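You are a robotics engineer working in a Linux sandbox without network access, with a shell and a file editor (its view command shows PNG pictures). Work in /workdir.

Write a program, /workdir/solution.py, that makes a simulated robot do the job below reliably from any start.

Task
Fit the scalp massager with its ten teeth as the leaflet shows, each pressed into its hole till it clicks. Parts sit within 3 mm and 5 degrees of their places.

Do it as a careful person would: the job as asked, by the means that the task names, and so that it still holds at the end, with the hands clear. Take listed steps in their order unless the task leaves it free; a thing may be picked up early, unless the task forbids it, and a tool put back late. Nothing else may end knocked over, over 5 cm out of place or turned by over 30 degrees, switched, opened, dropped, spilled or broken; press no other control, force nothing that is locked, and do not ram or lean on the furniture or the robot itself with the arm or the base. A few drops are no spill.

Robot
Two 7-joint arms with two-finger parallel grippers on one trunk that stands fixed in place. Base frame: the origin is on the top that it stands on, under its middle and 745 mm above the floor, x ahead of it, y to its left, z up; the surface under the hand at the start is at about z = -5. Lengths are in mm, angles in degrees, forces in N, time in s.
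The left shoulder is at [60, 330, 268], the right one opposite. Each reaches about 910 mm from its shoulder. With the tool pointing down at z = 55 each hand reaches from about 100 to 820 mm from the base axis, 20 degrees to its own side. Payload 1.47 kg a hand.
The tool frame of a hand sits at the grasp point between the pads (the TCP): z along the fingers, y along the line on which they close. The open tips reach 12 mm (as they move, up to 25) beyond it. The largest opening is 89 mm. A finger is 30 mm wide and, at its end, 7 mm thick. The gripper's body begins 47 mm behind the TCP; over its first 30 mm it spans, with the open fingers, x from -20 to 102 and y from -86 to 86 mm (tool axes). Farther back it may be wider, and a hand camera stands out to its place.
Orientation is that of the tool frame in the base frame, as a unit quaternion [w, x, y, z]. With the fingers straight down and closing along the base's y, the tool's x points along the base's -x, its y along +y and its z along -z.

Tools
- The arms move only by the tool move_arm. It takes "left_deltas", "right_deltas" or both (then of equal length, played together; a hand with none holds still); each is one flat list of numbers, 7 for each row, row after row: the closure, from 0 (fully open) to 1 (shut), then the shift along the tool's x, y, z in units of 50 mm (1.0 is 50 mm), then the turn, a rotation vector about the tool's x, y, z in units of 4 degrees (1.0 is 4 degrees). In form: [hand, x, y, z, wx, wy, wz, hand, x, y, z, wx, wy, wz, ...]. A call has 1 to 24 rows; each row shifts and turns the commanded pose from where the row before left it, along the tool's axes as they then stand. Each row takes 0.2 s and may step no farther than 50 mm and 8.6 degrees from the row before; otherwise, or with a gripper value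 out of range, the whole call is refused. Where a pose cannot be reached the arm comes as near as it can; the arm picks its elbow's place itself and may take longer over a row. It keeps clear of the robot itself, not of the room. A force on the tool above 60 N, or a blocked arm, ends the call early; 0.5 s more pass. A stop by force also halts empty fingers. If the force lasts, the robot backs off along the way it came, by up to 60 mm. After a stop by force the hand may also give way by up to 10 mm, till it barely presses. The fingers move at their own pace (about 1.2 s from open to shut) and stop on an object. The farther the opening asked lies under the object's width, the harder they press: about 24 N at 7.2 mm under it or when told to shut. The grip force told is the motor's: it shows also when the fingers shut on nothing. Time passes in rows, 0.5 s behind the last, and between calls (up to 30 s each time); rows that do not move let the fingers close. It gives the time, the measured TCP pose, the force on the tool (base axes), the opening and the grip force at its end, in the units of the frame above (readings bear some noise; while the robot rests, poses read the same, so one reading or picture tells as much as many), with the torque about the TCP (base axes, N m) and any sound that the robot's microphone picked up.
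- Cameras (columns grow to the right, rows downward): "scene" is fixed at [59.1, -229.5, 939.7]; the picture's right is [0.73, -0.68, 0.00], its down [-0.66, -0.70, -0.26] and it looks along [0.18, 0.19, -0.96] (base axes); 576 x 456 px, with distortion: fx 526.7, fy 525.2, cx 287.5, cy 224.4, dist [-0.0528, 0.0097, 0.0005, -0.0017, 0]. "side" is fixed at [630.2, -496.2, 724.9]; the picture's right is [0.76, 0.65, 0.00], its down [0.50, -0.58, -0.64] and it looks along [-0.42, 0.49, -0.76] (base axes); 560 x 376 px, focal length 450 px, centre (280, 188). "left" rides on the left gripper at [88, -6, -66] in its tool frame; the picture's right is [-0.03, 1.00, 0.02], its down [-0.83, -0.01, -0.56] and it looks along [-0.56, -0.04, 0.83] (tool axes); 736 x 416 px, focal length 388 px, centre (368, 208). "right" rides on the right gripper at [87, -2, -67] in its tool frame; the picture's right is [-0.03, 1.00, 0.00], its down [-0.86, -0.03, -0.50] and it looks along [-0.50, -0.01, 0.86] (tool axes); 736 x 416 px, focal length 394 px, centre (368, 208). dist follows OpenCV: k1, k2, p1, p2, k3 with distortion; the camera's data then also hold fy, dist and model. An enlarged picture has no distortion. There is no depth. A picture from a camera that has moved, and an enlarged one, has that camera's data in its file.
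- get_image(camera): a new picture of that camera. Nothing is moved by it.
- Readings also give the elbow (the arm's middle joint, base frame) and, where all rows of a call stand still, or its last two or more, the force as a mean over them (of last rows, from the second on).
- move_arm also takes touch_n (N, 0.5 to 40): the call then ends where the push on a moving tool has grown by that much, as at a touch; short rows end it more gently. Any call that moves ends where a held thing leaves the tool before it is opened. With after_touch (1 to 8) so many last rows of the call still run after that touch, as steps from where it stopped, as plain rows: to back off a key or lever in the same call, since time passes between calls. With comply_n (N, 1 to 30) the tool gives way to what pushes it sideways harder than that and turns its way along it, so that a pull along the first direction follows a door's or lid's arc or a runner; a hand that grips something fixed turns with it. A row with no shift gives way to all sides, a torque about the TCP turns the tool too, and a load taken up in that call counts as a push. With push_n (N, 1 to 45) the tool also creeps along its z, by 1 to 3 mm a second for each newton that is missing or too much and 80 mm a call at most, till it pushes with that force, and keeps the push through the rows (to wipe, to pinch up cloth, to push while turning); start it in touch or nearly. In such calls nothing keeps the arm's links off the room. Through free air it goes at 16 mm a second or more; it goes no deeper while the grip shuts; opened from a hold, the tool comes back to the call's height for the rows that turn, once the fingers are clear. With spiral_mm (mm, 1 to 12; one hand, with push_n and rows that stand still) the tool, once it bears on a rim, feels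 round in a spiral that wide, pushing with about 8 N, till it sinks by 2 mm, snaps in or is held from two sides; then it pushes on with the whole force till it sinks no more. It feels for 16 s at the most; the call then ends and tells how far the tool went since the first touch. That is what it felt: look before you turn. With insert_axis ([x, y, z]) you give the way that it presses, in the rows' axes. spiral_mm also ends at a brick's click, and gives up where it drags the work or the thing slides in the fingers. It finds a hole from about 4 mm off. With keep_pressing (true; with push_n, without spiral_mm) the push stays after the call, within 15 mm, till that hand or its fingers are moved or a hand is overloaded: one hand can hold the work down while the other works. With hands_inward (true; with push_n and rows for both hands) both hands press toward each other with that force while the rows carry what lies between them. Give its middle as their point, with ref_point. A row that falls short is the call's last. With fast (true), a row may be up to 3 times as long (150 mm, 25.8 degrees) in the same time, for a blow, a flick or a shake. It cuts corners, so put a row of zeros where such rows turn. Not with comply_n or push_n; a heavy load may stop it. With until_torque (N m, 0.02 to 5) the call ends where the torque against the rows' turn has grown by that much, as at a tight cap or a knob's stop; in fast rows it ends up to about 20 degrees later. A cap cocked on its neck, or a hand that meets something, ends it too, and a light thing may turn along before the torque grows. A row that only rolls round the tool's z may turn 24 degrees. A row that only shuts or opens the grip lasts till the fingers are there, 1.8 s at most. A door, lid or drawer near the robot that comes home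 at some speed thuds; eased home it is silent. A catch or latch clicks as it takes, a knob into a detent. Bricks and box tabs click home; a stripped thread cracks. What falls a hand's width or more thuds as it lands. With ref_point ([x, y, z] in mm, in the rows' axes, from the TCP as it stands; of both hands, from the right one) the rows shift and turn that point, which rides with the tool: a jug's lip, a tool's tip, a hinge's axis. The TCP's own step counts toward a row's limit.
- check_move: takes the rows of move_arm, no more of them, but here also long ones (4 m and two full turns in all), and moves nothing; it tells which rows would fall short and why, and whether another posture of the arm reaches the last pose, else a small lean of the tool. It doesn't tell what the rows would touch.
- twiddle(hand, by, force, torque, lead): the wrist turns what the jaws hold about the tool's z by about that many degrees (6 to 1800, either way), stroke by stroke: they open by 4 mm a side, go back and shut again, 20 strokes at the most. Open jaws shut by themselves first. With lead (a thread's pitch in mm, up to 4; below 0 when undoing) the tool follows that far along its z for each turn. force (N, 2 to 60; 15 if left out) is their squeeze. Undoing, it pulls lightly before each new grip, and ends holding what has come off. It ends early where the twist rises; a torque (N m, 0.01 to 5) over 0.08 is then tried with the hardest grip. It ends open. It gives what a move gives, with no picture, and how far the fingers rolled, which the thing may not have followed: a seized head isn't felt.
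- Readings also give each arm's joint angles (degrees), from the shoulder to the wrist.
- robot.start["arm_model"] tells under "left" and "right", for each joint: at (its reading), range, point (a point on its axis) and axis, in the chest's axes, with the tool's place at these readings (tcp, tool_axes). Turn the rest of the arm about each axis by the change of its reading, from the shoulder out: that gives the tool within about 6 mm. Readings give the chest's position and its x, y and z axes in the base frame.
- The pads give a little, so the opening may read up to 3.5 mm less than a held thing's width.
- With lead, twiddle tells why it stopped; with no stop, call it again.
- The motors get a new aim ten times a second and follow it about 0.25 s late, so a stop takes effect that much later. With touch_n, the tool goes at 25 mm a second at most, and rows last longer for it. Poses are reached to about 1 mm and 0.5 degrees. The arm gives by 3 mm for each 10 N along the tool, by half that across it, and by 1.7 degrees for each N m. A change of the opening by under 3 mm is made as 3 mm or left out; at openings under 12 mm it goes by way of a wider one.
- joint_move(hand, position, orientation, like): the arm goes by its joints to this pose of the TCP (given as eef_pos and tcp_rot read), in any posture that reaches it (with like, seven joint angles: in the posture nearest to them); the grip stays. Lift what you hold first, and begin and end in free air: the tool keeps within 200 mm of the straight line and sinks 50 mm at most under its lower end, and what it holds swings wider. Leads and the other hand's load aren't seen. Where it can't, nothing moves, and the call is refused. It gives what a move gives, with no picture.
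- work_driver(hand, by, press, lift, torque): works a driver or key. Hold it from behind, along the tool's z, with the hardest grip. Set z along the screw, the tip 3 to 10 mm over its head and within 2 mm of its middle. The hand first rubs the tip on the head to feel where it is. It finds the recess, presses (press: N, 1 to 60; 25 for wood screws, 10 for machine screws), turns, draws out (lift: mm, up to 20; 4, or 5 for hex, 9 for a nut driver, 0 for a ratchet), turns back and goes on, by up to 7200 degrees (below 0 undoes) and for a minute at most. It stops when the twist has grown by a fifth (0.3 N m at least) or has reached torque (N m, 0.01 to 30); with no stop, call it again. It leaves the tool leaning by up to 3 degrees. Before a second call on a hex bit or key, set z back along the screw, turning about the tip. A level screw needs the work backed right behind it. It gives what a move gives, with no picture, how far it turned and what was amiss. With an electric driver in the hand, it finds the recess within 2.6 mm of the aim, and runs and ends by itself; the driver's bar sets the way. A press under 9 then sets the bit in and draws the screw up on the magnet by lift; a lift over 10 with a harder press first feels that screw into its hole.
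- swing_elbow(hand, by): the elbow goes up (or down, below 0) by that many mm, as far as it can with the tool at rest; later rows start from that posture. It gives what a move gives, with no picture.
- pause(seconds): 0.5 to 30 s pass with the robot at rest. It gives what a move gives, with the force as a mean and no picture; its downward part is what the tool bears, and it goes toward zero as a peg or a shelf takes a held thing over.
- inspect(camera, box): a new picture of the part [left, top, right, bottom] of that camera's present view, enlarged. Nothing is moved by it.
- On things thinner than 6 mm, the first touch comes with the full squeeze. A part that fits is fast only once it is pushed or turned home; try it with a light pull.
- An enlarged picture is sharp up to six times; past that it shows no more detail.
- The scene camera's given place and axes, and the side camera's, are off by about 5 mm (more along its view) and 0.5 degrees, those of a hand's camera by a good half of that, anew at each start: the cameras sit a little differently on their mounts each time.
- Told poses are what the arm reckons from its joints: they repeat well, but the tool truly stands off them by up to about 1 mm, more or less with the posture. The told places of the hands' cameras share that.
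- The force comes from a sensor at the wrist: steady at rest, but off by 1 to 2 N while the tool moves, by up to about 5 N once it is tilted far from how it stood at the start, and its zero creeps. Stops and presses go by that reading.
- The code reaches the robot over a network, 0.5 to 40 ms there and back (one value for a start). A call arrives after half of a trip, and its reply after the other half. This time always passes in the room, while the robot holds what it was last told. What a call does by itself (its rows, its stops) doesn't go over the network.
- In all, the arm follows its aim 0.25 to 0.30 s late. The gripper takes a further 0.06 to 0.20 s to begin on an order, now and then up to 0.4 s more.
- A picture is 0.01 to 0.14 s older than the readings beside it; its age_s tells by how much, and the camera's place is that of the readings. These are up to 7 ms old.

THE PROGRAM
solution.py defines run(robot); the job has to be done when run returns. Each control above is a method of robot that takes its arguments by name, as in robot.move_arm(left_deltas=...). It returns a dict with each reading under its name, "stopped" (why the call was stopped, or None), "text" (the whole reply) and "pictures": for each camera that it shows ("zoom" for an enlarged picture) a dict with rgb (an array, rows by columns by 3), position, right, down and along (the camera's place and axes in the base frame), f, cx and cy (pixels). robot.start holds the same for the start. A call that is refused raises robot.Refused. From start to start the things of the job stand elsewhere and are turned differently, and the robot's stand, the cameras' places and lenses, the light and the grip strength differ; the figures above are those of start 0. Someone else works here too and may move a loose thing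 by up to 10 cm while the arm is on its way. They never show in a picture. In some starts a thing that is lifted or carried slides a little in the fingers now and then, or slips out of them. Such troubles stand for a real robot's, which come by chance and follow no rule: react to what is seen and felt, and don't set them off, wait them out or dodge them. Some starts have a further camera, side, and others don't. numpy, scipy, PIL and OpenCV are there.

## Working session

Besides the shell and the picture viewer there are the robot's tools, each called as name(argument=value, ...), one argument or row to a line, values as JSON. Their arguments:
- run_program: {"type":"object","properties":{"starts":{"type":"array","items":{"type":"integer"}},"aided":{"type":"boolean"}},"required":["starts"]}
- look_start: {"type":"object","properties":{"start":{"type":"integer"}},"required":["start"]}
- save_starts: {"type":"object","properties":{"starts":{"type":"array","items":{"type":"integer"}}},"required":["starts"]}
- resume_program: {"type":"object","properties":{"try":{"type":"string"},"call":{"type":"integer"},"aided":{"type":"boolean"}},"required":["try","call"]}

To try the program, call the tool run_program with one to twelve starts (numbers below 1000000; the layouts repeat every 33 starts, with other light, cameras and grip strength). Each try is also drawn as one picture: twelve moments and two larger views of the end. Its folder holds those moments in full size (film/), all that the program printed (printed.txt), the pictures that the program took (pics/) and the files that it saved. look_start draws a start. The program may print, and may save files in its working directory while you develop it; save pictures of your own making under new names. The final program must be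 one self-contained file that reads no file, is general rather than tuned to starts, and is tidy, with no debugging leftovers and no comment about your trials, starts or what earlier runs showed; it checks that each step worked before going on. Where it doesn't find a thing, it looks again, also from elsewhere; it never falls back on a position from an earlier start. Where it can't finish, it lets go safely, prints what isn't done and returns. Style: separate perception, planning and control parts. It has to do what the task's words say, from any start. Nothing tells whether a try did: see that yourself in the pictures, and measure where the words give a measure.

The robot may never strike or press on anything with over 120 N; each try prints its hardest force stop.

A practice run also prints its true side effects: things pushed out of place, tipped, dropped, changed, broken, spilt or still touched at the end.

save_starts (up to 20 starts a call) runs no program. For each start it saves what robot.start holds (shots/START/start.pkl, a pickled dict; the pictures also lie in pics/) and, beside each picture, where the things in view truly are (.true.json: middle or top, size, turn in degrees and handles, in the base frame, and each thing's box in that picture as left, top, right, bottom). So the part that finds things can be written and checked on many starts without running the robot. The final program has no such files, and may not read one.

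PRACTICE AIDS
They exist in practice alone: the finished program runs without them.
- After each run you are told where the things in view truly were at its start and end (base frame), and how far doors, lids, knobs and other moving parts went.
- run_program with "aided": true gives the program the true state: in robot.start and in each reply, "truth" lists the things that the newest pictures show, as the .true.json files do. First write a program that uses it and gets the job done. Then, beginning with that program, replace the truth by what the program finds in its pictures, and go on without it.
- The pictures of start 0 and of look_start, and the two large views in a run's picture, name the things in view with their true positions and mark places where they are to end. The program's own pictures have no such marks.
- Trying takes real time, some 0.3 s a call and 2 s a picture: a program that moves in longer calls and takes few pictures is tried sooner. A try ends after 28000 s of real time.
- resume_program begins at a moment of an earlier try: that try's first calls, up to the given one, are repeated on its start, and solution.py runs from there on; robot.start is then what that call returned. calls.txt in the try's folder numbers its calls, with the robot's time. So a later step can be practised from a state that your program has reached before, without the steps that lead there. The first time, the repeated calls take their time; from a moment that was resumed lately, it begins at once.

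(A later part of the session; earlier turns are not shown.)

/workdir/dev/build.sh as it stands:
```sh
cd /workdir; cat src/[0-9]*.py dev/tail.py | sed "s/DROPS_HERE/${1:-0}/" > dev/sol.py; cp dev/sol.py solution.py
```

```bash
cd /workdir; sh dev/build.sh; python -c "import ast;ast.parse(open('solution.py').read())"; cat dev/tail.py; cat dev/sum.sh
```

```text
# DEV
import time as _time, pickle as _pickle, traceback as _tb
_LOG = open("log.txt", "w") if __name__ != "sol" else None
_N = [0]
def _fmt(v):
    if isinstance(v, np.ndarray) and v.ndim == 0: v = float(v)
    if isinstance(v, (np.ndarray, list, tuple)): return "[" + " ".join(_fmt(x) for x in v) + "]"
    if isinstance(v, (float, np.floating)): return "%.1f" % v if abs(v) > 1.2 else "%.3g" % round(v, 3)
    return str(v)
def note(*a):
    print("#%d" % _N[0], *[_fmt(x) for x in a], file=_LOG, flush=True)
_print = print
def print(*a, **k):
    if "file" not in k and _LOG: _print("#%d !!" % _N[0], *a, file=_LOG, flush=True)
    if "file" in k: _print(*a, **k)
    elif len(_SAID) < 4 and a not in _SAID: _SAID.append(a); _print(str(a[0])[:140])
_SAID = []
class _Spy:
    def __init__(s, r): s._r = r; s.start = r.start; s.Refused = r.Refused; s.calls = [("start", {}, {k: v for k, v in r.start.items() if k != "pictures"})]
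    def __getattr__(s, n):
        def f(**k):
            if _N[0] > 2200 or _time.time() - _T0 > 3000: raise SystemExit("DEV limit")
            r = getattr(s._r, n)(**k); _N[0] += 1
            s.calls.append((n, k, {a: b for a, b in r.items() if a != "pictures"}))
            if n == "check_move" and "short" in r["text"]: note("  check", r["text"][:150])
            if r.get("heard"): note("  heard", r["heard"])
            if r.get("stopped") and "as much as was asked" not in r["stopped"]: note("  stopped", r["stopped"])
            return r
        return f
_view = Rig.view
_VIEWS = {}
def _spyview(self, camera, picture, whole):
    v = _view(self, camera, picture, whole)
    if _LOG:
        _VIEWS[_N[0], camera] = _pickle.dumps(dict(pic={k: x for k, x in picture.items() if k != "rgb"}, origin=v.camera.origin, white=v.white, tool=v.tool and (v.tool.origin, v.tool.axes), opening=camera in HANDS and self.opening(camera)))
        cv2.imwrite("v%03d_%s.png" % (_N[0], camera), picture["rgb"][..., ::-1])
    return v
Rig.view = _spyview
_T0 = _time.time()
def dump(scene):
    F = lambda f: f and (f.origin, f.axes, f.scale)
    _pickle.dump(dict(table=scene.table, scale=scene.scale, work=F(scene.work), leaflet=F(scene.leaflet), mat=scene.mat and (F(scene.mat[0]), scene.mat[1]), holders=[(F(h.frame), h.filled) for h in scene.holders()], loose=[(t.kind, F(t.frame)) for t in scene.loose]), open("scene%d.pkl" % _N[0], "wb"))
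    return ""
_DROPS = DROPS_HERE
if _DROPS == -2:
    _rng = np.random.default_rng(int(_time.time() * 1000) % 2**31); _did = set()
    def _move(thing, key, p):
        if key in _did: return
        _did.add(key)
        if _rng.random() > p: return
        d = _rng.choice([8, 20, 40, 70, 100]) * heading(_rng.uniform(0, 360)); o = thing.frame.origin
        thing.frame = Frame(o + d, rotation(_rng.normal(0, 8) * UP)).carry(Frame(-o)).carry(thing.frame); note("MOVE", type(thing).__name__, d)
    _take, _stand, _press = Job.take, Job.stand_in, Job.press
    def _take2(self, kind, hole):
        for i, t in enumerate(self.scene.loose): _move(t, ("l", i, hole), 0.5)
        for i, t in enumerate(self.scene.racks): _move(t, ("r", i, hole), 0.3 * (kind != "short"))
        return _take(self, kind, hole)
    def _stand2(self, holder, hole): _move(holder, ("s", hole), 0.3); return _stand(self, holder, hole)
    def _press2(self, hole): _move(self.scene.massager, ("p", hole), 0.2); return _press(self, hole)
    Job.take, Job.stand_in, Job.press = _take2, _stand2, _press2
if _DROPS == -1:
    def _work(self):
        self.survey(); rng = np.random.default_rng(int(_time.time() * 1000) % 2**31); sc, rig = self.scene, self.rig
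        todo = [(k, h) for k, hs in LEAFLET_STEPS for h in hs]; n = int(rng.integers(2, 6))
        for k, h in todo[:n]: self.fit(k, h)
        for k, h in todo[n:]:
            try:
                self.take(k, h); hand = self.load.pick.hand; here = self.carried()[0].middle
                u = rng.choice([0, 1, 1, rng.random()]); p = here * (1 - u) + sc.massager.mouth(h) * u + rng.normal(0, 9, 3)
                p[2] = sc.table + (rng.uniform(78, 100) if u else rng.uniform(26, 70))
                yaws = self.planner.YAWS
                if not self.reach(self.planner.options(hand, rig.joints(hand), upright_poses(self.load.held, p, yaws), 0 * yaws)): note("no way")
                p = self.carried()[0].middle; rig.set_opening(hand, 16); self.load = None; note("DROP", k, p); self.rise(hand, 30)
                self.overview(p); views = []
                for _ in range(3):
                    hand = self.aim(np.r_[p[:2], sc.table + 25], 230, 28, unlike=views); rig.set_opening(hand, 89); views.append(rig.picture(hand))
                note("stray", k, p, dump(sc))
            except Setback as e: note("skip", e); self.load = None
    Job.work = _work
if _DROPS > 0:
    _init, _play, _J, _left = Job.__init__, Rig.play, [], [_DROPS]
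    def _init2(self, robot): _init(self, robot); _J.append(self); _J.append(np.random.default_rng(int(_time.time() * 1000) % 2**31))
    def _play2(self, hand, rows, **o):
        job, rng = _J
        if job.held(hand) and _left[0] and self.closure[hand] > 0.99 and self.opening(hand) > 5 and len(job.clicked) >= (_DROPS - _left[0]) * 10 / _DROPS and rng.random() < (0.45 if len(rows) > 8 and not o else 0.2):
            k = int(rng.integers(0, len(rows))); _left[0] -= 1
            stop = _play(self, hand, rows[:k + 1], **o)
            note("DROP", job.carried()[0].kind, job.carried()[0].middle)
            self.set_opening(hand, self.opening(hand) + 5); self.set_opening(hand, 0)
            return "the held thing left the tool"
        return _play(self, hand, rows, **o)
    Job.__init__, Rig.play = _init2, _play2
_run = run
def run(robot):
    spy = _Spy(robot); t = _time.time()
    try: _run(spy)
    except (Exception, SystemExit) as e: note(_tb.format_exc()); _print('CRASH', repr(e)[:200])
    finally:
        note("real", _time.time() - t, "cpu", _time.process_time())
        _pickle.dump((spy.calls, _VIEWS), open("calls.pkl", "wb"))
cd /workdir/runs; for d in $1_start*; do L=$d/log.txt; echo "${d#*start} arms $(grep -c '  arms' $L) check $(grep -c '  check' $L) park $(grep -c ' park' $L) back $(grep -c 'back out' $L) opts $(grep -c ' option' $L) snaps $(grep -c 'heard.*snap' $L) setbacks $(grep -c '!! At' $L) cpu $(tail -1 $L | cut -d' ' -f5) | $(grep '!!' $L | tail -1 | cut -c1-50) | $(grep heard $L | grep -v 'heard snap$' | cut -c1-40 | tr '\n' ';')"; done
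cd ../dev; python t35.py ${1#0} | grep -v '\[\]$'
```

run_program(
  starts=[159,114,252,256,248,241,254,258,260,231,239,232],
)

```text
start 159: the program ran to its end; ended at 764 s after 535 calls; force stops 0; side effects: none; picture: runs/033_start159/film.png
truly, at the start (base frame, mm): long wooden tooth middle [210.0, -8.0, 37.0], turned -93.0 degrees; medium wooden tooth middle [246.0, 439.0, 33.0], turned -145.0 degrees; short wooden tooth middle [258.0, 392.0, 4.0], turned -8.0 degrees; medium wooden tooth middle [150.0, 419.0, 33.0], turned -124.0 degrees; long wooden tooth middle [198.0, 429.0, 37.0], turned -62.0 degrees; long wooden tooth middle [166.0, 464.0, 37.0], turned -77.0 degrees; medium wooden tooth middle [224.0, 37.0, 33.0], turned 34.0 degrees; short wooden tooth middle [89.0, 454.0, 4.0], turned -97.0 degrees; medium wooden tooth middle [258.0, 3.0, 33.0], turned 127.0 degrees; long wooden tooth middle [214.0, 474.0, 37.0], turned 101.0 degrees; leaflet middle [487.0, 181.0, 131.0], turned -89.0 degrees; orange rice basket middle [4.0, 811.0, 19.0], turned -125.0 degrees; muslin middle [191.0, 723.0, 20.0], its own corners [[275.0, 678.0, 0.0], [238.0, 787.0, 0.0], [135.0, 769.0, 0.0], [171.0, 595.0, 0.0]], 21% lying open; small steel beaker middle [46.0, 883.0, 26.0], turned -53.0 degrees; tooth rack middle [253.0, 23.0, 9.0], turned 104.0 degrees; teal soaking cup middle [106.0, 944.0, 21.0], turned -107.0 degrees
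truly, at the end (base frame, mm): long wooden tooth middle [250.0, 313.0, 38.0], turned -163.0 degrees; medium wooden tooth middle [225.0, 301.0, 34.0], turned -66.0 degrees; short wooden tooth middle [253.0, 275.0, 30.0], turned 19.0 degrees; medium wooden tooth middle [228.0, 263.0, 34.0], turned 138.0 degrees; long wooden tooth middle [230.0, 243.0, 38.0], turned -177.0 degrees; long wooden tooth middle [224.0, 321.0, 38.0], turned -71.0 degrees; medium wooden tooth middle [251.0, 294.0, 34.0], turned 40.0 degrees; short wooden tooth middle [227.0, 282.0, 30.0], turned -129.0 degrees; medium wooden tooth middle [255.0, 255.0, 34.0], turned 42.0 degrees; long wooden tooth middle [256.0, 236.0, 38.0], turned -30.0 degrees; wooden massager back middle [244.0, 231.0, 11.0], turned -85.0 degrees; green rubber mat middle [242.0, 230.0, 1.0], turned -85.0 degrees; leaflet middle [487.0, 181.0, 131.0], turned -89.0 degrees; tooth rack middle [194.0, 449.0, 9.0], turned 102.0 degrees; tooth rack middle [253.0, 23.0, 9.0], turned 104.0 degrees
All ten teeth have clicked home.

start 114: the program ran to its end; ended at 643 s after 436 calls; force stops 0; side effects: none; picture: runs/033_start114/film.png
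truly, at the start (base frame, mm): long wooden tooth middle [261.0, 402.0, 37.0], turned -136.0 degrees; medium wooden tooth middle [241.0, -40.0, 33.0], turned 148.0 degrees; short wooden tooth middle [313.0, 376.0, 4.0], turned -135.0 degrees; medium wooden tooth middle [220.0, 2.0, 33.0], turned 112.0 degrees; long wooden tooth middle [225.0, 431.0, 37.0], turned -170.0 degrees; long wooden tooth middle [289.0, -43.0, 37.0], turned 95.0 degrees; medium wooden tooth middle [270.0, 448.0, 33.0], turned 17.0 degrees; short wooden tooth middle [185.0, 454.0, 4.0], turned 160.0 degrees; medium wooden tooth middle [268.0, -1.0, 33.0], turned 56.0 degrees; long wooden tooth middle [316.0, -5.0, 37.0], turned 154.0 degrees; leaflet middle [534.0, 218.0, 133.0], turned -88.0 degrees; tooth rack middle [266.0, -22.0, 9.0], turned -94.0 degrees; orange rice basket middle [44.0, 798.0, 21.0], turned -76.0 degrees; small steel beaker middle [187.0, 821.0, 26.0], turned -143.0 degrees; yellow coarse sieve middle [-40.0, 870.0, 12.0], turned -58.0 degrees; muslin middle [264.0, 701.0, 21.0], its own corners [[344.0, 650.0, 0.0], [315.0, 761.0, 1.0], [211.0, 751.0, 0.0], [235.0, 575.0, 0.0]], 21% lying open
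truly, at the end (base frame, mm): long wooden tooth middle [239.0, 300.0, 39.0], turned -118.0 degrees; medium wooden tooth middle [240.0, 281.0, 35.0], turned -59.0 degrees; short wooden tooth middle [266.0, 253.0, 31.0], turned 18.0 degrees; medium wooden tooth middle [267.0, 234.0, 35.0], turned -105.0 degrees; long wooden tooth middle [242.0, 223.0, 39.0], turned 74.0 degrees; long wooden tooth middle [268.0, 215.0, 39.0], turned -40.0 degrees; medium wooden tooth middle [241.0, 242.0, 35.0], turned -132.0 degrees; short wooden tooth middle [241.0, 261.0, 31.0], turned -77.0 degrees; medium wooden tooth middle [265.0, 272.0, 35.0], turned -4.0 degrees; long wooden tooth middle [265.0, 291.0, 39.0], turned 168.0 degrees; wooden massager back middle [255.0, 211.0, 12.0], turned -88.0 degrees; green rubber mat middle [253.0, 209.0, 2.0], turned -87.0 degrees; tooth rack middle [232.0, 412.0, 9.0], turned -69.0 degrees; leaflet middle [534.0, 218.0, 133.0], turned -88.0 degrees; tooth rack middle [266.0, -22.0, 9.0], turned -94.0 degrees; yellow coarse sieve middle [-40.0, 870.0, 12.0], turned -58.0 degrees
All ten teeth have clicked home.

start 252: the program ran to its end; ended at 1073 s after 728 calls; force stops 0; side effects: none; picture: runs/033_start252/film.png
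truly, at the start (base frame, mm): long wooden tooth middle [266.0, 328.0, 34.0], turned -170.0 degrees; medium wooden tooth middle [273.0, 282.0, 30.0], turned 113.0 degrees; short wooden tooth middle [340.0, 265.0, 2.0], turned -103.0 degrees; medium wooden tooth middle [309.0, 310.0, 30.0], turned 29.0 degrees; long wooden tooth middle [208.0, -119.0, 34.0], turned 41.0 degrees; long wooden tooth middle [222.0, 346.0, 34.0], turned 146.0 degrees; medium wooden tooth middle [167.0, -95.0, 30.0], turned 67.0 degrees; short wooden tooth middle [219.0, 270.0, 2.0], turned 162.0 degrees; medium wooden tooth middle [168.0, -141.0, 30.0], turned 168.0 degrees; long wooden tooth middle [229.0, 300.0, 34.0], turned -161.0 degrees; leaflet middle [434.0, -27.0, 124.0], turned -92.0 degrees; tooth rack middle [258.0, 310.0, 7.0], turned -112.0 degrees; wooden massager back middle [232.0, 99.0, 9.0], turned -111.0 degrees; green rubber mat middle [231.0, 98.0, -1.0], turned -111.0 degrees; muslin middle [375.0, 577.0, 18.0], its own corners [[438.0, 504.0, -2.0], [442.0, 619.0, -1.0], [339.0, 640.0, -2.0], [310.0, 464.0, -2.0]], 21% lying open
truly, at the end (base frame, mm): long wooden tooth middle [248.0, 98.0, 36.0], turned 129.0 degrees; medium wooden tooth middle [236.0, 133.0, 32.0], turned 19.0 degrees; short wooden tooth middle [262.0, 132.0, 28.0], turned -115.0 degrees; medium wooden tooth middle [250.0, 167.0, 32.0], turned -83.0 degrees; long wooden tooth middle [277.0, 167.0, 36.0], turned 61.0 degrees; long wooden tooth middle [229.0, 116.0, 36.0], turned 30.0 degrees; medium wooden tooth middle [269.0, 149.0, 32.0], turned 17.0 degrees; short wooden tooth middle [243.0, 150.0, 28.0], turned -84.0 degrees; medium wooden tooth middle [255.0, 115.0, 32.0], turned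 37.0 degrees; long wooden tooth middle [257.0, 185.0, 36.0], turned -96.0 degrees; wooden massager back middle [235.0, 99.0, 9.0], turned -113.0 degrees; green rubber mat middle [232.0, 98.0, -1.0], turned -111.0 degrees; leaflet middle [435.0, -27.0, 124.0], turned -92.0 degrees; tooth rack middle [258.0, 310.0, 7.0], turned -113.0 degrees; tooth rack middle [158.0, -112.0, 7.0], turned -120.0 degrees; muslin middle [375.0, 577.0, 18.0], its own corners [[438.0, 504.0, -2.0], [442.0, 619.0, -1.0], [339.0, 640.0, -2.0], [310.0, 464.0, -2.0]], 21% lying open
At hole 5 of the far row: the tooth does not stand in its hole.
At hole 1 of the near row: the tooth does not show clearly in the fingers.
All ten teeth have clicked home.

start 256: the program ran to its end; ended at 846 s after 513 calls; force stops 0; side effects: none; picture: runs/033_start256/film.png
truly, at the start (base frame, mm): long wooden tooth middle [174.0, 200.0, 31.0], turned -61.0 degrees; medium wooden tooth middle [55.0, -172.0, 27.0], turned -36.0 degrees; short wooden tooth middle [180.0, 269.0, -2.0], turned -180.0 degrees; medium wooden tooth middle [153.0, -168.0, 27.0], turned -9.0 degrees; long wooden tooth middle [150.0, 241.0, 31.0], turned -158.0 degrees; long wooden tooth middle [130.0, -210.0, 31.0], turned -128.0 degrees; medium wooden tooth middle [199.0, 240.0, 27.0], turned -45.0 degrees; short wooden tooth middle [218.0, 127.0, -2.0], turned -64.0 degrees; medium wooden tooth middle [81.0, -212.0, 27.0], turned 10.0 degrees; long wooden tooth middle [104.0, -170.0, 31.0], turned -153.0 degrees; leaflet middle [352.0, 108.0, 133.0], turned -99.0 degrees; muslin middle [215.0, 511.0, 14.0], its own corners [[285.0, 446.0, -6.0], [276.0, 561.0, -6.0], [173.0, 570.0, -6.0],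 [163.0, 392.0, -6.0]], 21% lying open; small steel beaker middle [133.0, 658.0, 18.0], turned -83.0 degrees; wooden massager back middle [115.0, 31.0, 5.0], turned -97.0 degrees; green rubber mat middle [115.0, 29.0, -5.0], turned -97.0 degrees; tooth rack middle [150.0, 220.0, 3.0], turned -91.0 degrees
truly, at the end (base frame, mm): long wooden tooth middle [140.0, 106.0, 32.0], turned -100.0 degrees; medium wooden tooth middle [114.0, 101.0, 28.0], turned -165.0 degrees; short wooden tooth middle [111.0, 82.0, 24.0], turned 20.0 degrees; medium wooden tooth middle [137.0, 87.0, 28.0], turned -154.0 degrees; long wooden tooth middle [105.0, 43.0, 32.0], turned -18.0 degrees; long wooden tooth middle [117.0, 120.0, 32.0], turned 73.0 degrees; medium wooden tooth middle [131.0, 49.0, 28.0], turned -144.0 degrees; short wooden tooth middle [134.0, 68.0, 24.0], turned -159.0 degrees; medium wooden tooth middle [108.0, 62.0, 28.0], turned -103.0 degrees; long wooden tooth middle [128.0, 30.0, 32.0], turned 78.0 degrees; wooden massager back middle [115.0, 28.0, 5.0], turned -99.0 degrees; green rubber mat middle [115.0, 30.0, -5.0], turned -97.0 degrees; yellow coarse sieve middle [-69.0, 743.0, 5.0], turned -96.0 degrees; tooth rack middle [150.0, 220.0, 3.0], turned -91.0 degrees; leaflet middle [352.0, 108.0, 133.0], turned -99.0 degrees; tooth rack middle [105.0, -190.0, 3.0], turned -88.0 degrees
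All ten teeth have clicked home.

start 248: the program ran to its end; ended at 1648 s after 1047 calls; force stops 0; side effects: none; picture: runs/033_start248/film.png
truly, at the start (base frame, mm): long wooden tooth middle [173.0, -108.0, 30.0], turned 43.0 degrees; medium wooden tooth middle [174.0, 322.0, 26.0], turned -21.0 degrees; short wooden tooth middle [270.0, 335.0, -1.0], turned 81.0 degrees; medium wooden tooth middle [188.0, 279.0, 26.0], turned 8.0 degrees; long wooden tooth middle [219.0, 312.0, 30.0], turned -138.0 degrees; long wooden tooth middle [234.0, 269.0, 30.0], turned -57.0 degrees; medium wooden tooth middle [143.0, -143.0, 26.0], turned -90.0 degrees; short wooden tooth middle [152.0, 340.0, -1.0], turned 170.0 degrees; medium wooden tooth middle [127.0, -100.0, 26.0], turned -118.0 degrees; long wooden tooth middle [265.0, 302.0, 30.0], turned 117.0 degrees; leaflet middle [410.0, -7.0, 135.0], turned -93.0 degrees; wooden massager back middle [172.0, 64.0, 6.0], turned -101.0 degrees; muslin middle [306.0, 570.0, 15.0], its own corners [[370.0, 499.0, -6.0], [372.0, 614.0, -5.0], [269.0, 632.0, -6.0], [244.0, 456.0, -6.0]], 21% lying open; green rubber mat middle [172.0, 63.0, -4.0], turned -101.0 degrees; tooth rack middle [124.0, -119.0, 3.0], turned -100.0 degrees; tooth rack middle [215.0, 293.0, 3.0], turned -102.0 degrees
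truly, at the end (base frame, mm): long wooden tooth middle [168.0, 79.0, 32.0], turned -106.0 degrees; short wooden tooth middle [198.0, 100.0, 24.0], turned -30.0 degrees; medium wooden tooth middle [172.0, 97.0, 28.0], turned -19.0 degrees; long wooden tooth middle [207.0, 136.0, 32.0], turned -93.0 degrees; long wooden tooth middle [189.0, 64.0, 32.0], turned -121.0 degrees; medium wooden tooth middle [193.0, 82.0, 28.0], turned 105.0 degrees; short wooden tooth middle [177.0, 115.0, 24.0], turned 92.0 degrees; medium wooden tooth middle [203.0, 118.0, 28.0], turned 92.0 degrees; long wooden tooth middle [186.0, 151.0, 32.0], turned 15.0 degrees; wooden massager back middle [176.0, 64.0, 6.0], turned -104.0 degrees; green rubber mat middle [172.0, 63.0, -4.0], turned -101.0 degrees; leaflet middle [410.0, -7.0, 135.0], turned -93.0 degrees; tooth rack middle [123.0, -118.0, 3.0], turned -100.0 degrees; tooth rack middle [246.0, 298.0, 3.0], turned -103.0 degrees
At hole 3 of the near row: no short tooth is in reach.
At hole 3 of the near row: the right arm was stopped on its way (stopped in row 21 (right hand): the arm was blocked (forearm on something o
At hole 3 of the near row: the right arm was stopped on its way (stopped in row 4 (right hand): the arm was blocked (forearm on something ou
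At hole 3 of the near row: the right arm fell short of its goal.

start 241: the program ran to its end; ended at 779 s after 485 calls; force stops 0; side effects: none; picture: runs/033_start241/film.png
truly, at the start (base frame, mm): long wooden tooth middle [54.0, -172.0, 33.0], turned 8.0 degrees; medium wooden tooth middle [193.0, 196.0, 28.0], turned -17.0 degrees; short wooden tooth middle [-1.0, 205.0, -1.0], turned 172.0 degrees; medium wooden tooth middle [151.0, -198.0, 28.0], turned -93.0 degrees; long wooden tooth middle [165.0, 236.0, 33.0], turned -40.0 degrees; long wooden tooth middle [116.0, -231.0, 33.0], turned -100.0 degrees; medium wooden tooth middle [215.0, 239.0, 28.0], turned -24.0 degrees; short wooden tooth middle [90.0, 208.0, -1.0], turned 109.0 degrees; medium wooden tooth middle [68.0, -219.0, 28.0], turned 80.0 degrees; long wooden tooth middle [103.0, -185.0, 33.0], turned 56.0 degrees; leaflet middle [384.0, 9.0, 117.0], turned -82.0 degrees; muslin middle [243.0, 475.0, 15.0], its own corners [[310.0, 407.0, -6.0], [306.0, 522.0, -5.0], [203.0, 536.0, -6.0], [186.0, 358.0, -6.0]], 21% lying open; small steel beaker middle [182.0, 680.0, 19.0], turned -144.0 degrees
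truly, at the end (base frame, mm): long wooden tooth middle [133.0, 96.0, 33.0], turned -98.0 degrees; medium wooden tooth middle [158.0, 66.0, 29.0], turned 117.0 degrees; short wooden tooth middle [158.0, 46.0, 25.0], turned -30.0 degrees; medium wooden tooth middle [132.0, 76.0, 29.0], turned -65.0 degrees; long wooden tooth middle [159.0, 86.0, 33.0], turned 79.0 degrees; long wooden tooth middle [132.0, 17.0, 33.0], turned 127.0 degrees; medium wooden tooth middle [158.0, 26.0, 29.0], turned -115.0 degrees; short wooden tooth middle [132.0, 56.0, 25.0], turned -123.0 degrees; medium wooden tooth middle [132.0, 36.0, 29.0], turned -70.0 degrees; long wooden tooth middle [158.0, 7.0, 33.0], turned -79.0 degrees; wooden massager back middle [145.0, 3.0, 6.0], turned -91.0 degrees; green rubber mat middle [141.0, 3.0, -5.0], turned -90.0 degrees; leaflet middle [384.0, 9.0, 117.0], turned -82.0 degrees; tooth rack middle [166.0, 215.0, 3.0], turned -86.0 degrees; tooth rack middle [97.0, -205.0, 3.0], turned -105.0 degrees
All ten teeth have clicked home.

start 254: the program ran to its end; ended at 235 s after 113 calls; force stops 0; side effects: tooth is still touched; picture: runs/033_start254/film.png
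truly, at the start (base frame, mm): long wooden tooth middle [168.0, 174.0, 33.0], turned -161.0 degrees; medium wooden tooth middle [214.0, 161.0, 29.0], turned -1.0 degrees; short wooden tooth middle [56.0, -157.0, 25.0], turned -104.0 degrees; medium wooden tooth middle [109.0, -219.0, 29.0], turned -82.0 degrees; long wooden tooth middle [100.0, -173.0, 33.0], turned -74.0 degrees; long wooden tooth middle [247.0, 192.0, 33.0], turned 171.0 degrees; medium wooden tooth middle [156.0, 218.0, 29.0], turned -147.0 degrees; short wooden tooth middle [119.0, 233.0, 1.0], turned 82.0 degrees; medium wooden tooth middle [201.0, 205.0, 29.0], turned 10.0 degrees; long wooden tooth middle [145.0, -190.0, 33.0], turned 114.0 degrees; leaflet middle [400.0, 59.0, 122.0], turned -108.0 degrees; muslin middle [270.0, 483.0, 17.0], its own corners [[335.0, 412.0, -4.0], [336.0, 528.0, -3.0], [233.0, 545.0, -4.0], [209.0, 369.0, -4.0]], 21% lying open; tooth rack middle [196.0, 186.0, 5.0], turned -106.0 degrees
truly, at the end (base frame, mm): long wooden tooth middle [198.0, 178.0, 33.0], turned -162.0 degrees; medium wooden tooth middle [243.0, 165.0, 29.0], turned -1.0 degrees; short wooden tooth middle [56.0, -157.0, 25.0], turned -104.0 degrees; medium wooden tooth middle [109.0, -219.0, 29.0], turned -82.0 degrees; long wooden tooth middle [100.0, -173.0, 33.0], turned -74.0 degrees; long wooden tooth middle [278.0, 197.0, 33.0], turned 172.0 degrees; medium wooden tooth middle [186.0, 222.0, 29.0], turned -147.0 degrees; short wooden tooth middle [119.0, 232.0, 176.0], turned -1.0 degrees; medium wooden tooth middle [231.0, 209.0, 29.0], turned 11.0 degrees; long wooden tooth middle [145.0, -190.0, 33.0], turned 114.0 degrees; tooth rack middle [226.0, 190.0, 5.0], turned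 -106.0 degrees; wooden massager back middle [130.0, 13.0, 8.0], turned -102.0 degrees; green rubber mat middle [130.0, 12.0, -2.0], turned -102.0 degrees; leaflet middle [400.0, 59.0, 122.0], turned -108.0 degrees; muslin middle [270.0, 483.0, 17.0], its own corners [[335.0, 412.0, -4.0], [336.0, 528.0, -3.0], [233.0, 545.0, -4.0], [209.0, 369.0, -4.0]], 21% lying open; tooth rack middle [94.0, -192.0, 5.0], turned -110.0 degrees
At hole 3 of the far row: the tooth in the rack is not where it was.
At hole 3 of the far row: there is no place to lay the tooth down.
Giving up: hole 3 of the far row could not be fitted.
Trying again: there is no place to lay the tooth down.

start 258: the program ran to its end; ended at 784 s after 530 calls; force stops 0; side effects: none; picture: runs/033_start258/film.png
truly, at the start (base frame, mm): long wooden tooth middle [210.0, -8.0, 37.0], turned -93.0 degrees; medium wooden tooth middle [246.0, 439.0, 33.0], turned -145.0 degrees; short wooden tooth middle [258.0, 392.0, 4.0], turned -8.0 degrees; medium wooden tooth middle [150.0, 419.0, 33.0], turned -124.0 degrees; long wooden tooth middle [198.0, 429.0, 37.0], turned -62.0 degrees; long wooden tooth middle [166.0, 464.0, 37.0], turned -77.0 degrees; medium wooden tooth middle [224.0, 37.0, 33.0], turned 34.0 degrees; short wooden tooth middle [89.0, 454.0, 4.0], turned -97.0 degrees; medium wooden tooth middle [258.0, 3.0, 33.0], turned 127.0 degrees; long wooden tooth middle [214.0, 474.0, 37.0], turned 101.0 degrees; leaflet middle [487.0, 181.0, 131.0], turned -89.0 degrees; orange rice basket middle [4.0, 811.0, 19.0], turned -125.0 degrees; muslin middle [191.0, 723.0, 20.0], its own corners [[275.0, 678.0, 0.0], [238.0, 787.0, 0.0], [135.0, 769.0, 0.0], [171.0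, 595.0, 0.0]], 21% lying open; tooth rack middle [253.0, 23.0, 9.0], turned 104.0 degrees; small steel beaker middle [46.0, 883.0, 26.0], turned -53.0 degrees; yellow coarse sieve middle [-102.0, 805.0, 10.0], turned -73.0 degrees
truly, at the end (base frame, mm): long wooden tooth middle [252.0, 315.0, 38.0], turned -166.0 degrees; medium wooden tooth middle [227.0, 304.0, 34.0], turned -67.0 degrees; short wooden tooth middle [254.0, 277.0, 30.0], turned 20.0 degrees; medium wooden tooth middle [229.0, 266.0, 34.0], turned 135.0 degrees; long wooden tooth middle [230.0, 246.0, 38.0], turned 179.0 degrees; long wooden tooth middle [226.0, 324.0, 38.0], turned -73.0 degrees; medium wooden tooth middle [253.0, 296.0, 34.0], turned 39.0 degrees; short wooden tooth middle [228.0, 285.0, 30.0], turned 17.0 degrees; medium wooden tooth middle [255.0, 257.0, 34.0], turned 43.0 degrees; long wooden tooth middle [256.0, 238.0, 38.0], turned -32.0 degrees; wooden massager back middle [244.0, 234.0, 11.0], turned -87.0 degrees; green rubber mat middle [242.0, 230.0, 1.0], turned -85.0 degrees; tooth rack middle [194.0, 449.0, 9.0], turned 102.0 degrees; leaflet middle [487.0, 181.0, 131.0], turned -89.0 degrees; tooth rack middle [253.0, 23.0, 9.0], turned 104.0 degrees; yellow coarse sieve middle [-102.0, 805.0, 10.0], turned -73.0 degrees
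All ten teeth have clicked home.

start 260: the program ran to its end; ended at 666 s after 481 calls; force stops 0; side effects: none; picture: runs/033_start260/film.png
truly, at the start (base frame, mm): long wooden tooth middle [314.0, -205.0, 32.0], turned -132.0 degrees; medium wooden tooth middle [270.0, -192.0, 28.0], turned -77.0 degrees; short wooden tooth middle [257.0, -255.0, 1.0], turned 62.0 degrees; medium wooden tooth middle [279.0, -236.0, 28.0], turned 91.0 degrees; long wooden tooth middle [600.0, -515.0, 32.0], turned -141.0 degrees; long wooden tooth middle [348.0, -173.0, 32.0], turned 107.0 degrees; medium wooden tooth middle [555.0, -513.0, 28.0], turned -36.0 degrees; short wooden tooth middle [295.0, -99.0, 1.0], turned -23.0 degrees; medium wooden tooth middle [575.0, -554.0, 28.0], turned 55.0 degrees; long wooden tooth middle [305.0, -160.0, 32.0], turned -151.0 degrees; leaflet middle [638.0, -202.0, 136.0], turned -34.0 degrees; tooth rack middle [300.0, -190.0, 5.0], turned 132.0 degrees; wooden massager back middle [439.0, -334.0, 8.0], turned -42.0 degrees; green rubber mat middle [440.0, -334.0, -2.0], turned -42.0 degrees; tooth rack middle [584.0, -504.0, 5.0], turned 146.0 degrees; muslin middle [126.0, 43.0, 17.0], its own corners [[221.0, 55.0, -3.0], [127.0, 122.0, -3.0], [53.0, 48.0, -3.0], [183.0, -73.0, -3.0]], 21% lying open
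truly, at the end (base frame, mm): long wooden tooth middle [423.0, -332.0, 34.0], turned 169.0 degrees; medium wooden tooth middle [383.0, -294.0, 30.0], turned 0.0 degrees; short wooden tooth middle [396.0, -307.0, 26.0], turned 15.0 degrees; medium wooden tooth middle [410.0, -319.0, 30.0], turned 167.0 degrees; long wooden tooth middle [446.0, -322.0, 34.0], turned 69.0 degrees; long wooden tooth middle [394.0, -270.0, 34.0], turned -103.0 degrees; medium wooden tooth middle [407.0, -283.0, 30.0], turned -51.0 degrees; short wooden tooth middle [420.0, -296.0, 26.0], turned -44.0 degrees; medium wooden tooth middle [433.0, -309.0, 30.0], turned 140.0 degrees; long wooden tooth middle [370.0, -281.0, 34.0], turned -107.0 degrees; wooden massager back middle [440.0, -333.0, 8.0], turned -44.0 degrees; green rubber mat middle [440.0, -334.0, -2.0], turned -42.0 degrees; tooth rack middle [301.0, -190.0, 5.0], turned 133.0 degrees; leaflet middle [638.0, -202.0, 136.0], turned -34.0 degrees; tooth rack middle [584.0, -504.0, 5.0], turned 146.0 degrees
At hole 2 of the near row: the right arm was stopped on its way (stopped in row 23 (right hand): the held thing left the tool; the commanded
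At hole 2 of the near row: the tooth slipped out of the fingers.
At hole 4 of the near row: the right arm was stopped on its way (stopped in row 5 (right hand): the held thing left the tool; the commanded 
At hole 4 of the near row: the tooth slipped out of the fingers.

start 231: the program ran to its end; ended at 638 s after 480 calls; force stops 0; side effects: none; picture: runs/033_start231/film.png
truly, at the start (base frame, mm): long wooden tooth middle [328.0, -315.0, 33.0], turned 98.0 degrees; medium wooden tooth middle [231.0, -302.0, 29.0], turned -104.0 degrees; short wooden tooth middle [190.0, 64.0, 0.0], turned 176.0 degrees; medium wooden tooth middle [317.0, 120.0, 29.0], turned -27.0 degrees; long wooden tooth middle [268.0, 116.0, 33.0], turned -114.0 degrees; long wooden tooth middle [298.0, -352.0, 33.0], turned 164.0 degrees; medium wooden tooth middle [296.0, 78.0, 29.0], turned 138.0 degrees; short wooden tooth middle [371.0, 70.0, 0.0], turned -40.0 degrees; medium wooden tooth middle [280.0, -308.0, 29.0], turned -13.0 degrees; long wooden tooth middle [250.0, -345.0, 33.0], turned -121.0 degrees; tooth rack middle [270.0, 96.0, 4.0], turned -85.0 degrees; wooden massager back middle [311.0, -116.0, 7.0], turned -91.0 degrees; green rubber mat middle [311.0, -117.0, -3.0], turned -91.0 degrees; leaflet middle [541.0, -190.0, 121.0], turned -99.0 degrees; tooth rack middle [277.0, -328.0, 4.0], turned -98.0 degrees; muslin middle [270.0, 385.0, 16.0], its own corners [[353.0, 337.0, -5.0], [319.0, 447.0, -4.0], [216.0, 433.0, -5.0], [246.0, 257.0, -5.0]], 21% lying open
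truly, at the end (base frame, mm): long wooden tooth middle [332.0, -116.0, 34.0], turned 4.0 degrees; medium wooden tooth middle [309.0, -85.0, 30.0], turned -49.0 degrees; short wooden tooth middle [311.0, -66.0, 26.0], turned 54.0 degrees; medium wooden tooth middle [337.0, -59.0, 30.0], turned 43.0 degrees; long wooden tooth middle [339.0, -40.0, 34.0], turned 74.0 degrees; long wooden tooth middle [314.0, -28.0, 34.0], turned -111.0 degrees; medium wooden tooth middle [333.0, -97.0, 30.0], turned 102.0 degrees; short wooden tooth middle [335.0, -78.0, 26.0], turned -5.0 degrees; medium wooden tooth middle [312.0, -47.0, 30.0], turned 57.0 degrees; long wooden tooth middle [307.0, -105.0, 34.0], turned -37.0 degrees; wooden massager back middle [319.0, -119.0, 7.0], turned -95.0 degrees; green rubber mat middle [311.0, -117.0, -3.0], turned -91.0 degrees; leaflet middle [541.0, -190.0, 121.0], turned -99.0 degrees; tooth rack middle [270.0, 96.0, 4.0], turned -85.0 degrees; tooth rack middle [277.0, -328.0, 4.0], turned -98.0 degrees; muslin middle [270.0, 385.0, 16.0], its own corners [[353.0, 337.0, -5.0], [319.0, 447.0, -4.0], [216.0, 433.0, -5.0], [246.0, 257.0, -5.0]], 21% lying open
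At hole 3 of the near row: the tooth slipped out of the fingers.
At hole 3 of the near row: the left arm was stopped on its way (stopped in row 1 (left hand): the held thing left the tool; the commanded po
At hole 3 of the near row: the hole is not where it was.
All ten teeth have clicked home.

start 239: the simulator could not run this start; take another

start 232: the program ran to its end; ended at 644 s after 467 calls; force stops 0; side effects: none; picture: runs/033_start232/film.png
truly, at the start (base frame, mm): long wooden tooth middle [303.0, 186.0, 28.0], turned 44.0 degrees; medium wooden tooth middle [30.0, -206.0, 24.0], turned 23.0 degrees; short wooden tooth middle [228.0, 201.0, -3.0], turned -93.0 degrees; medium wooden tooth middle [346.0, 169.0, 24.0], turned 150.0 degrees; long wooden tooth middle [69.0, -184.0, 28.0], turned 94.0 degrees; long wooden tooth middle [28.0, -161.0, 28.0], turned 111.0 degrees; medium wooden tooth middle [70.0, -228.0, 24.0], turned 65.0 degrees; short wooden tooth middle [204.0, 158.0, -3.0], turned -38.0 degrees; medium wooden tooth middle [310.0, 141.0, 24.0], turned 14.0 degrees; long wooden tooth middle [109.0, -206.0, 28.0], turned -80.0 degrees; leaflet middle [416.0, -107.0, 127.0], turned -105.0 degrees; tooth rack middle [296.0, 168.0, 1.0], turned -111.0 degrees; muslin middle [464.0, 391.0, 13.0], its own corners [[501.0, 303.0, -7.0], [541.0, 411.0, -6.0], [450.0, 462.0, -7.0], [368.0, 304.0, -7.0]], 21% lying open; wooden massager back middle [211.0, -45.0, 4.0], turned -117.0 degrees; green rubber mat middle [210.0, -46.0, -6.0], turned -117.0 degrees
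truly, at the end (base frame, mm): long wooden tooth middle [258.0, 17.0, 29.0], turned 138.0 degrees; medium wooden tooth middle [232.0, 20.0, 26.0], turned -17.0 degrees; short wooden tooth middle [224.0, 4.0, 22.0], turned -118.0 degrees; medium wooden tooth middle [249.0, 1.0, 26.0], turned -147.0 degrees; long wooden tooth middle [224.0, -48.0, 29.0], turned 81.0 degrees; long wooden tooth middle [207.0, -28.0, 29.0], turned 131.0 degrees; medium wooden tooth middle [215.0, -12.0, 26.0], turned 37.0 degrees; short wooden tooth middle [241.0, -15.0, 22.0], turned -27.0 degrees; medium wooden tooth middle [232.0, -31.0, 26.0], turned -43.0 degrees; long wooden tooth middle [241.0, 36.0, 29.0], turned -63.0 degrees; wooden massager back middle [211.0, -45.0, 4.0], turned -118.0 degrees; green rubber mat middle [210.0, -46.0, -6.0], turned -117.0 degrees; leaflet middle [416.0, -107.0, 127.0], turned -105.0 degrees; tooth rack middle [296.0, 168.0, 1.0], turned -111.0 degrees; tooth rack middle [59.0, -200.0, 1.0], turned -119.0 degrees; muslin middle [464.0, 391.0, 13.0], its own corners [[501.0, 303.0, -7.0], [541.0, 411.0, -6.0], [450.0, 462.0, -7.0], [368.0, 304.0, -7.0]], 21% lying open
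All ten teeth have clicked home.
```

```bash
cd /workdir; sh dev/sum.sh 033; echo; cat runs/033_start254/log.txt | cut -c1-200 | tail -60
```

```text
114 arms 0 check 0 park 15 back 0 opts 36 snaps 10 setbacks 0 cpu 82.9 | #436 !! All ten teeth have clicked home. | 
159 arms 0 check 1 park 22 back 0 opts 41 snaps 10 setbacks 0 cpu 103.0 | #520 !! All ten teeth have clicked home. | 
231 arms 0 check 0 park 15 back 0 opts 50 snaps 10 setbacks 3 cpu 76.4 | #480 !! All ten teeth have clicked home. | 
232 arms 0 check 0 park 12 back 0 opts 42 snaps 10 setbacks 0 cpu 85.4 | #467 !! All ten teeth have clicked home. | 
241 arms 0 check 9 park 14 back 0 opts 45 snaps 10 setbacks 0 cpu 131.2 | #485 !! All ten teeth have clicked home. | 
248 arms 14 check 148 park 42 back 0 opts 88 snaps 10 setbacks 5 cpu 288.5 | #1046 !! All ten teeth have clicked home. | 
252 arms 0 check 11 park 17 back 0 opts 71 snaps 10 setbacks 2 cpu 138.5 | #728 !! All ten teeth have clicked home. | 
254 arms 0 check 5 park 5 back 0 opts 11 snaps 0 setbacks 10 cpu 81.7 | #113 !! Not done: short tooth in hole 3 of the far | 
256 arms 0 check 0 park 14 back 0 opts 42 snaps 10 setbacks 0 cpu 114.2 | #513 !! All ten teeth have clicked home. | 
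258 arms 0 check 1 park 22 back 0 opts 41 snaps 10 setbacks 0 cpu 102.2 | #517 !! All ten teeth have clicked home. | 
260 arms 0 check 3 park 7 back 0 opts 54 snaps 10 setbacks 4 cpu 83.0 | #481 !! All ten teeth have clicked home. | 
033_start248 [(300, 'the right forearm leant on something, up to 37 N'), (301, 'the right forearm leant on something, up to 14 N'), (303, 'the right forearm leant on something, up to 57 N')]

#38 option Option left 0.441 [196.1 173.2 234.8 30.0 -7.5 13.0] None  
#41 posture left -27.3 4.7 1.12 [-0.1 -0.1 -0.5] 1.3
#43 fingers left 0.465 [0.117 -0.954 -5.5]
#43 candidate short 0.978 [117.7 232.0 4.9] 82.5
#43 candidate short 0.602 [249.7 162.3 4.9] 97.5
#43 candidate short 0.6 [246.0 149.9 4.9] 52.5
#43 candidate short 0.585 [254.7 177.3 4.9] 45.0
#43 candidate short 0.503 [115.2 219.6 4.9] 97.5
#44 confirm [[117.7 230.7 5.0] 81.5 0.784 145]
#44 option Drag right 10.1 [218.7 159.8 68.4 315.0 0 0] 24.0 [0 0 21.8] True
#45 park left 11.6 0.754 [-300.0 632.2 240.0 200.0]
#48 posture left -43.0 9.6 2.3 [0.2 -0.5 0] 1.6
#50 posture left -47.6 4.6 9.2 [0 -0.5 0] 1.6
#54 sight 0 [218.4 160.5 20.6] [-0.278 0.716 -0.042] [0.383 0 0.084] 78
#54 option Option left 1.03 [167.4 161.7 187.4 30.0 0 0] None  
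#54 park right 10.7 0 [304.3 -241.0 390.0 -100.0]
#60 posture left 36.0 8.7 0.902 [-0.3 0 -0.2] 1.5
#62 posture left 23.5 3.7 0.127 [0.1 0 0.2] 1.3
#64 fingers left 0.442 [0.108 -5.9 -5.2]
#65 rack [191.9 184.3 21.2] [[0 medium] [1 medium] [2 long] [3 long] [4 medium]] [0.892 0.764] [1.4 1.5 1.5 1.5 1.5]
#65 !! At hole 3 of the far row: the tooth in the rack is not where it was.
#65 option Drag right 8.7 [242.2 190.4 76.7 315.0 0 0] 24.0 [0 0 21.8] True
#65 park left 8.8 1.5 [-300.0 632.2 240.0 200.0]
#68 posture left -42.9 12.0 2.1 [0 -0.4 0] 1.6
#70 posture left -44.1 4.3 4.7 [-0.1 0.2 -0.3] 1.6
#72 posture left -19.4 0.474 19.4 [0.3 0.2 0.1] 1
#75 sight 2 [246.5 193.5 19.4] [4.3 3.1 -1.8] [0.607 0.707] 105
#78 grip 9.2 9.7 [-0.6 -0.3 0.4] [-0.476 -0.099 0.322]
#79 dragged [31.3 4.0 0.2] [-0.8 -0.4 0.3]
#82 sight 2 [277.2 198.0 19.9] [-0.571 0.48 0.444] [0.63 0.539] 100
#82 option Pick left 7.0 [117.6 229.8 29.4 261.5 39.6 -5.9] 24.0 [-12.1 0 21.8] False
#83 park right 7.3 0 [304.3 -241.0 390.0 -100.0]
#86   check left hand would fall short: row 16 (row 16: the arm would meet the robot's body; short by 58.0 mm and 7.0 degrees; another posture of the arm reaches 
#87   check left hand would fall short: row 17 (row 17: the arm would meet the robot's body; short by 33.0 mm and 4.0 degrees; another posture of the arm reaches 
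#88   check left hand would fall short: row 19 (row 19: the arm would meet the robot's body; short by 49.0 mm and 5.0 degrees; another posture of the arm reaches 
#89   check left hand would fall short: row 17 (row 17: the arm would meet the robot's body; short by 48.0 mm and 9.0 degrees; another posture of the arm reaches 
#90   check left hand would fall short: row 19 (row 19: the arm would meet the robot's body; short by 9.0 mm and 3.0 degrees; another posture of the arm reaches t
#94 posture left 36.7 9.1 0.897 [0.2 -0.3 -0.1] 2.4
#96 posture left 26.0 4.4 0.776 [0.2 0.5 -0.5] 1.4
#98 posture left 25.7 4.1 0.323 [-0.3 -0.5 -0.1] 1.3
#100 posture left 25.8 3.4 2.6 [0.1 0.1 0.1] 1.3
#102 posture left 28.4 3.1 4.1 [0.1 -0.2 0] 1.3
#104 lying [[119.2 232.4 5.3] 81.6 0.676 140]
#107 felt -5.8 [0.3 -0.2 1.1]
#107 touch -4.8 [0.3 -0.2 1.1]
#109 grip 9.6 9.7 [0 -0.4 0.2] [0.469 -0.162 -3.8]
#110 !! At hole 3 of the far row: there is no place to lay the tooth down.
#110 !! At hole 3 of the far row: there is no place to lay the tooth down.
#110 !! At hole 3 of the far row: there is no place to lay the tooth down.
#110 !! At hole 3 of the far row: there is no place to lay the tooth down.
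#110 !! At hole 3 of the far row: there is no place to lay the tooth down.
#110 !! At hole 3 of the far row: there is no place to lay the tooth down.
#110 !! At hole 3 of the far row: there is no place to lay the tooth down.
#110 !! At hole 3 of the far row: there is no place to lay the tooth down.
#110 !! At hole 3 of the far row: there is no place to lay the tooth down.
#110 !! Giving up: hole 3 of the far row could not be fitted.
#110 !! Trying again: there is no place to lay the tooth down.
#110 !! While clearing up: there is no place to lay the tooth down.
#113 !! Not done: short tooth in hole 3 of the far row; short tooth in hole 3 of the near row; medium tooth in hole 2 of the far row; medium tooth in hole 4 of the far row; medium tooth in hole 2 of t
#113 real 316.8 cpu 81.7
```

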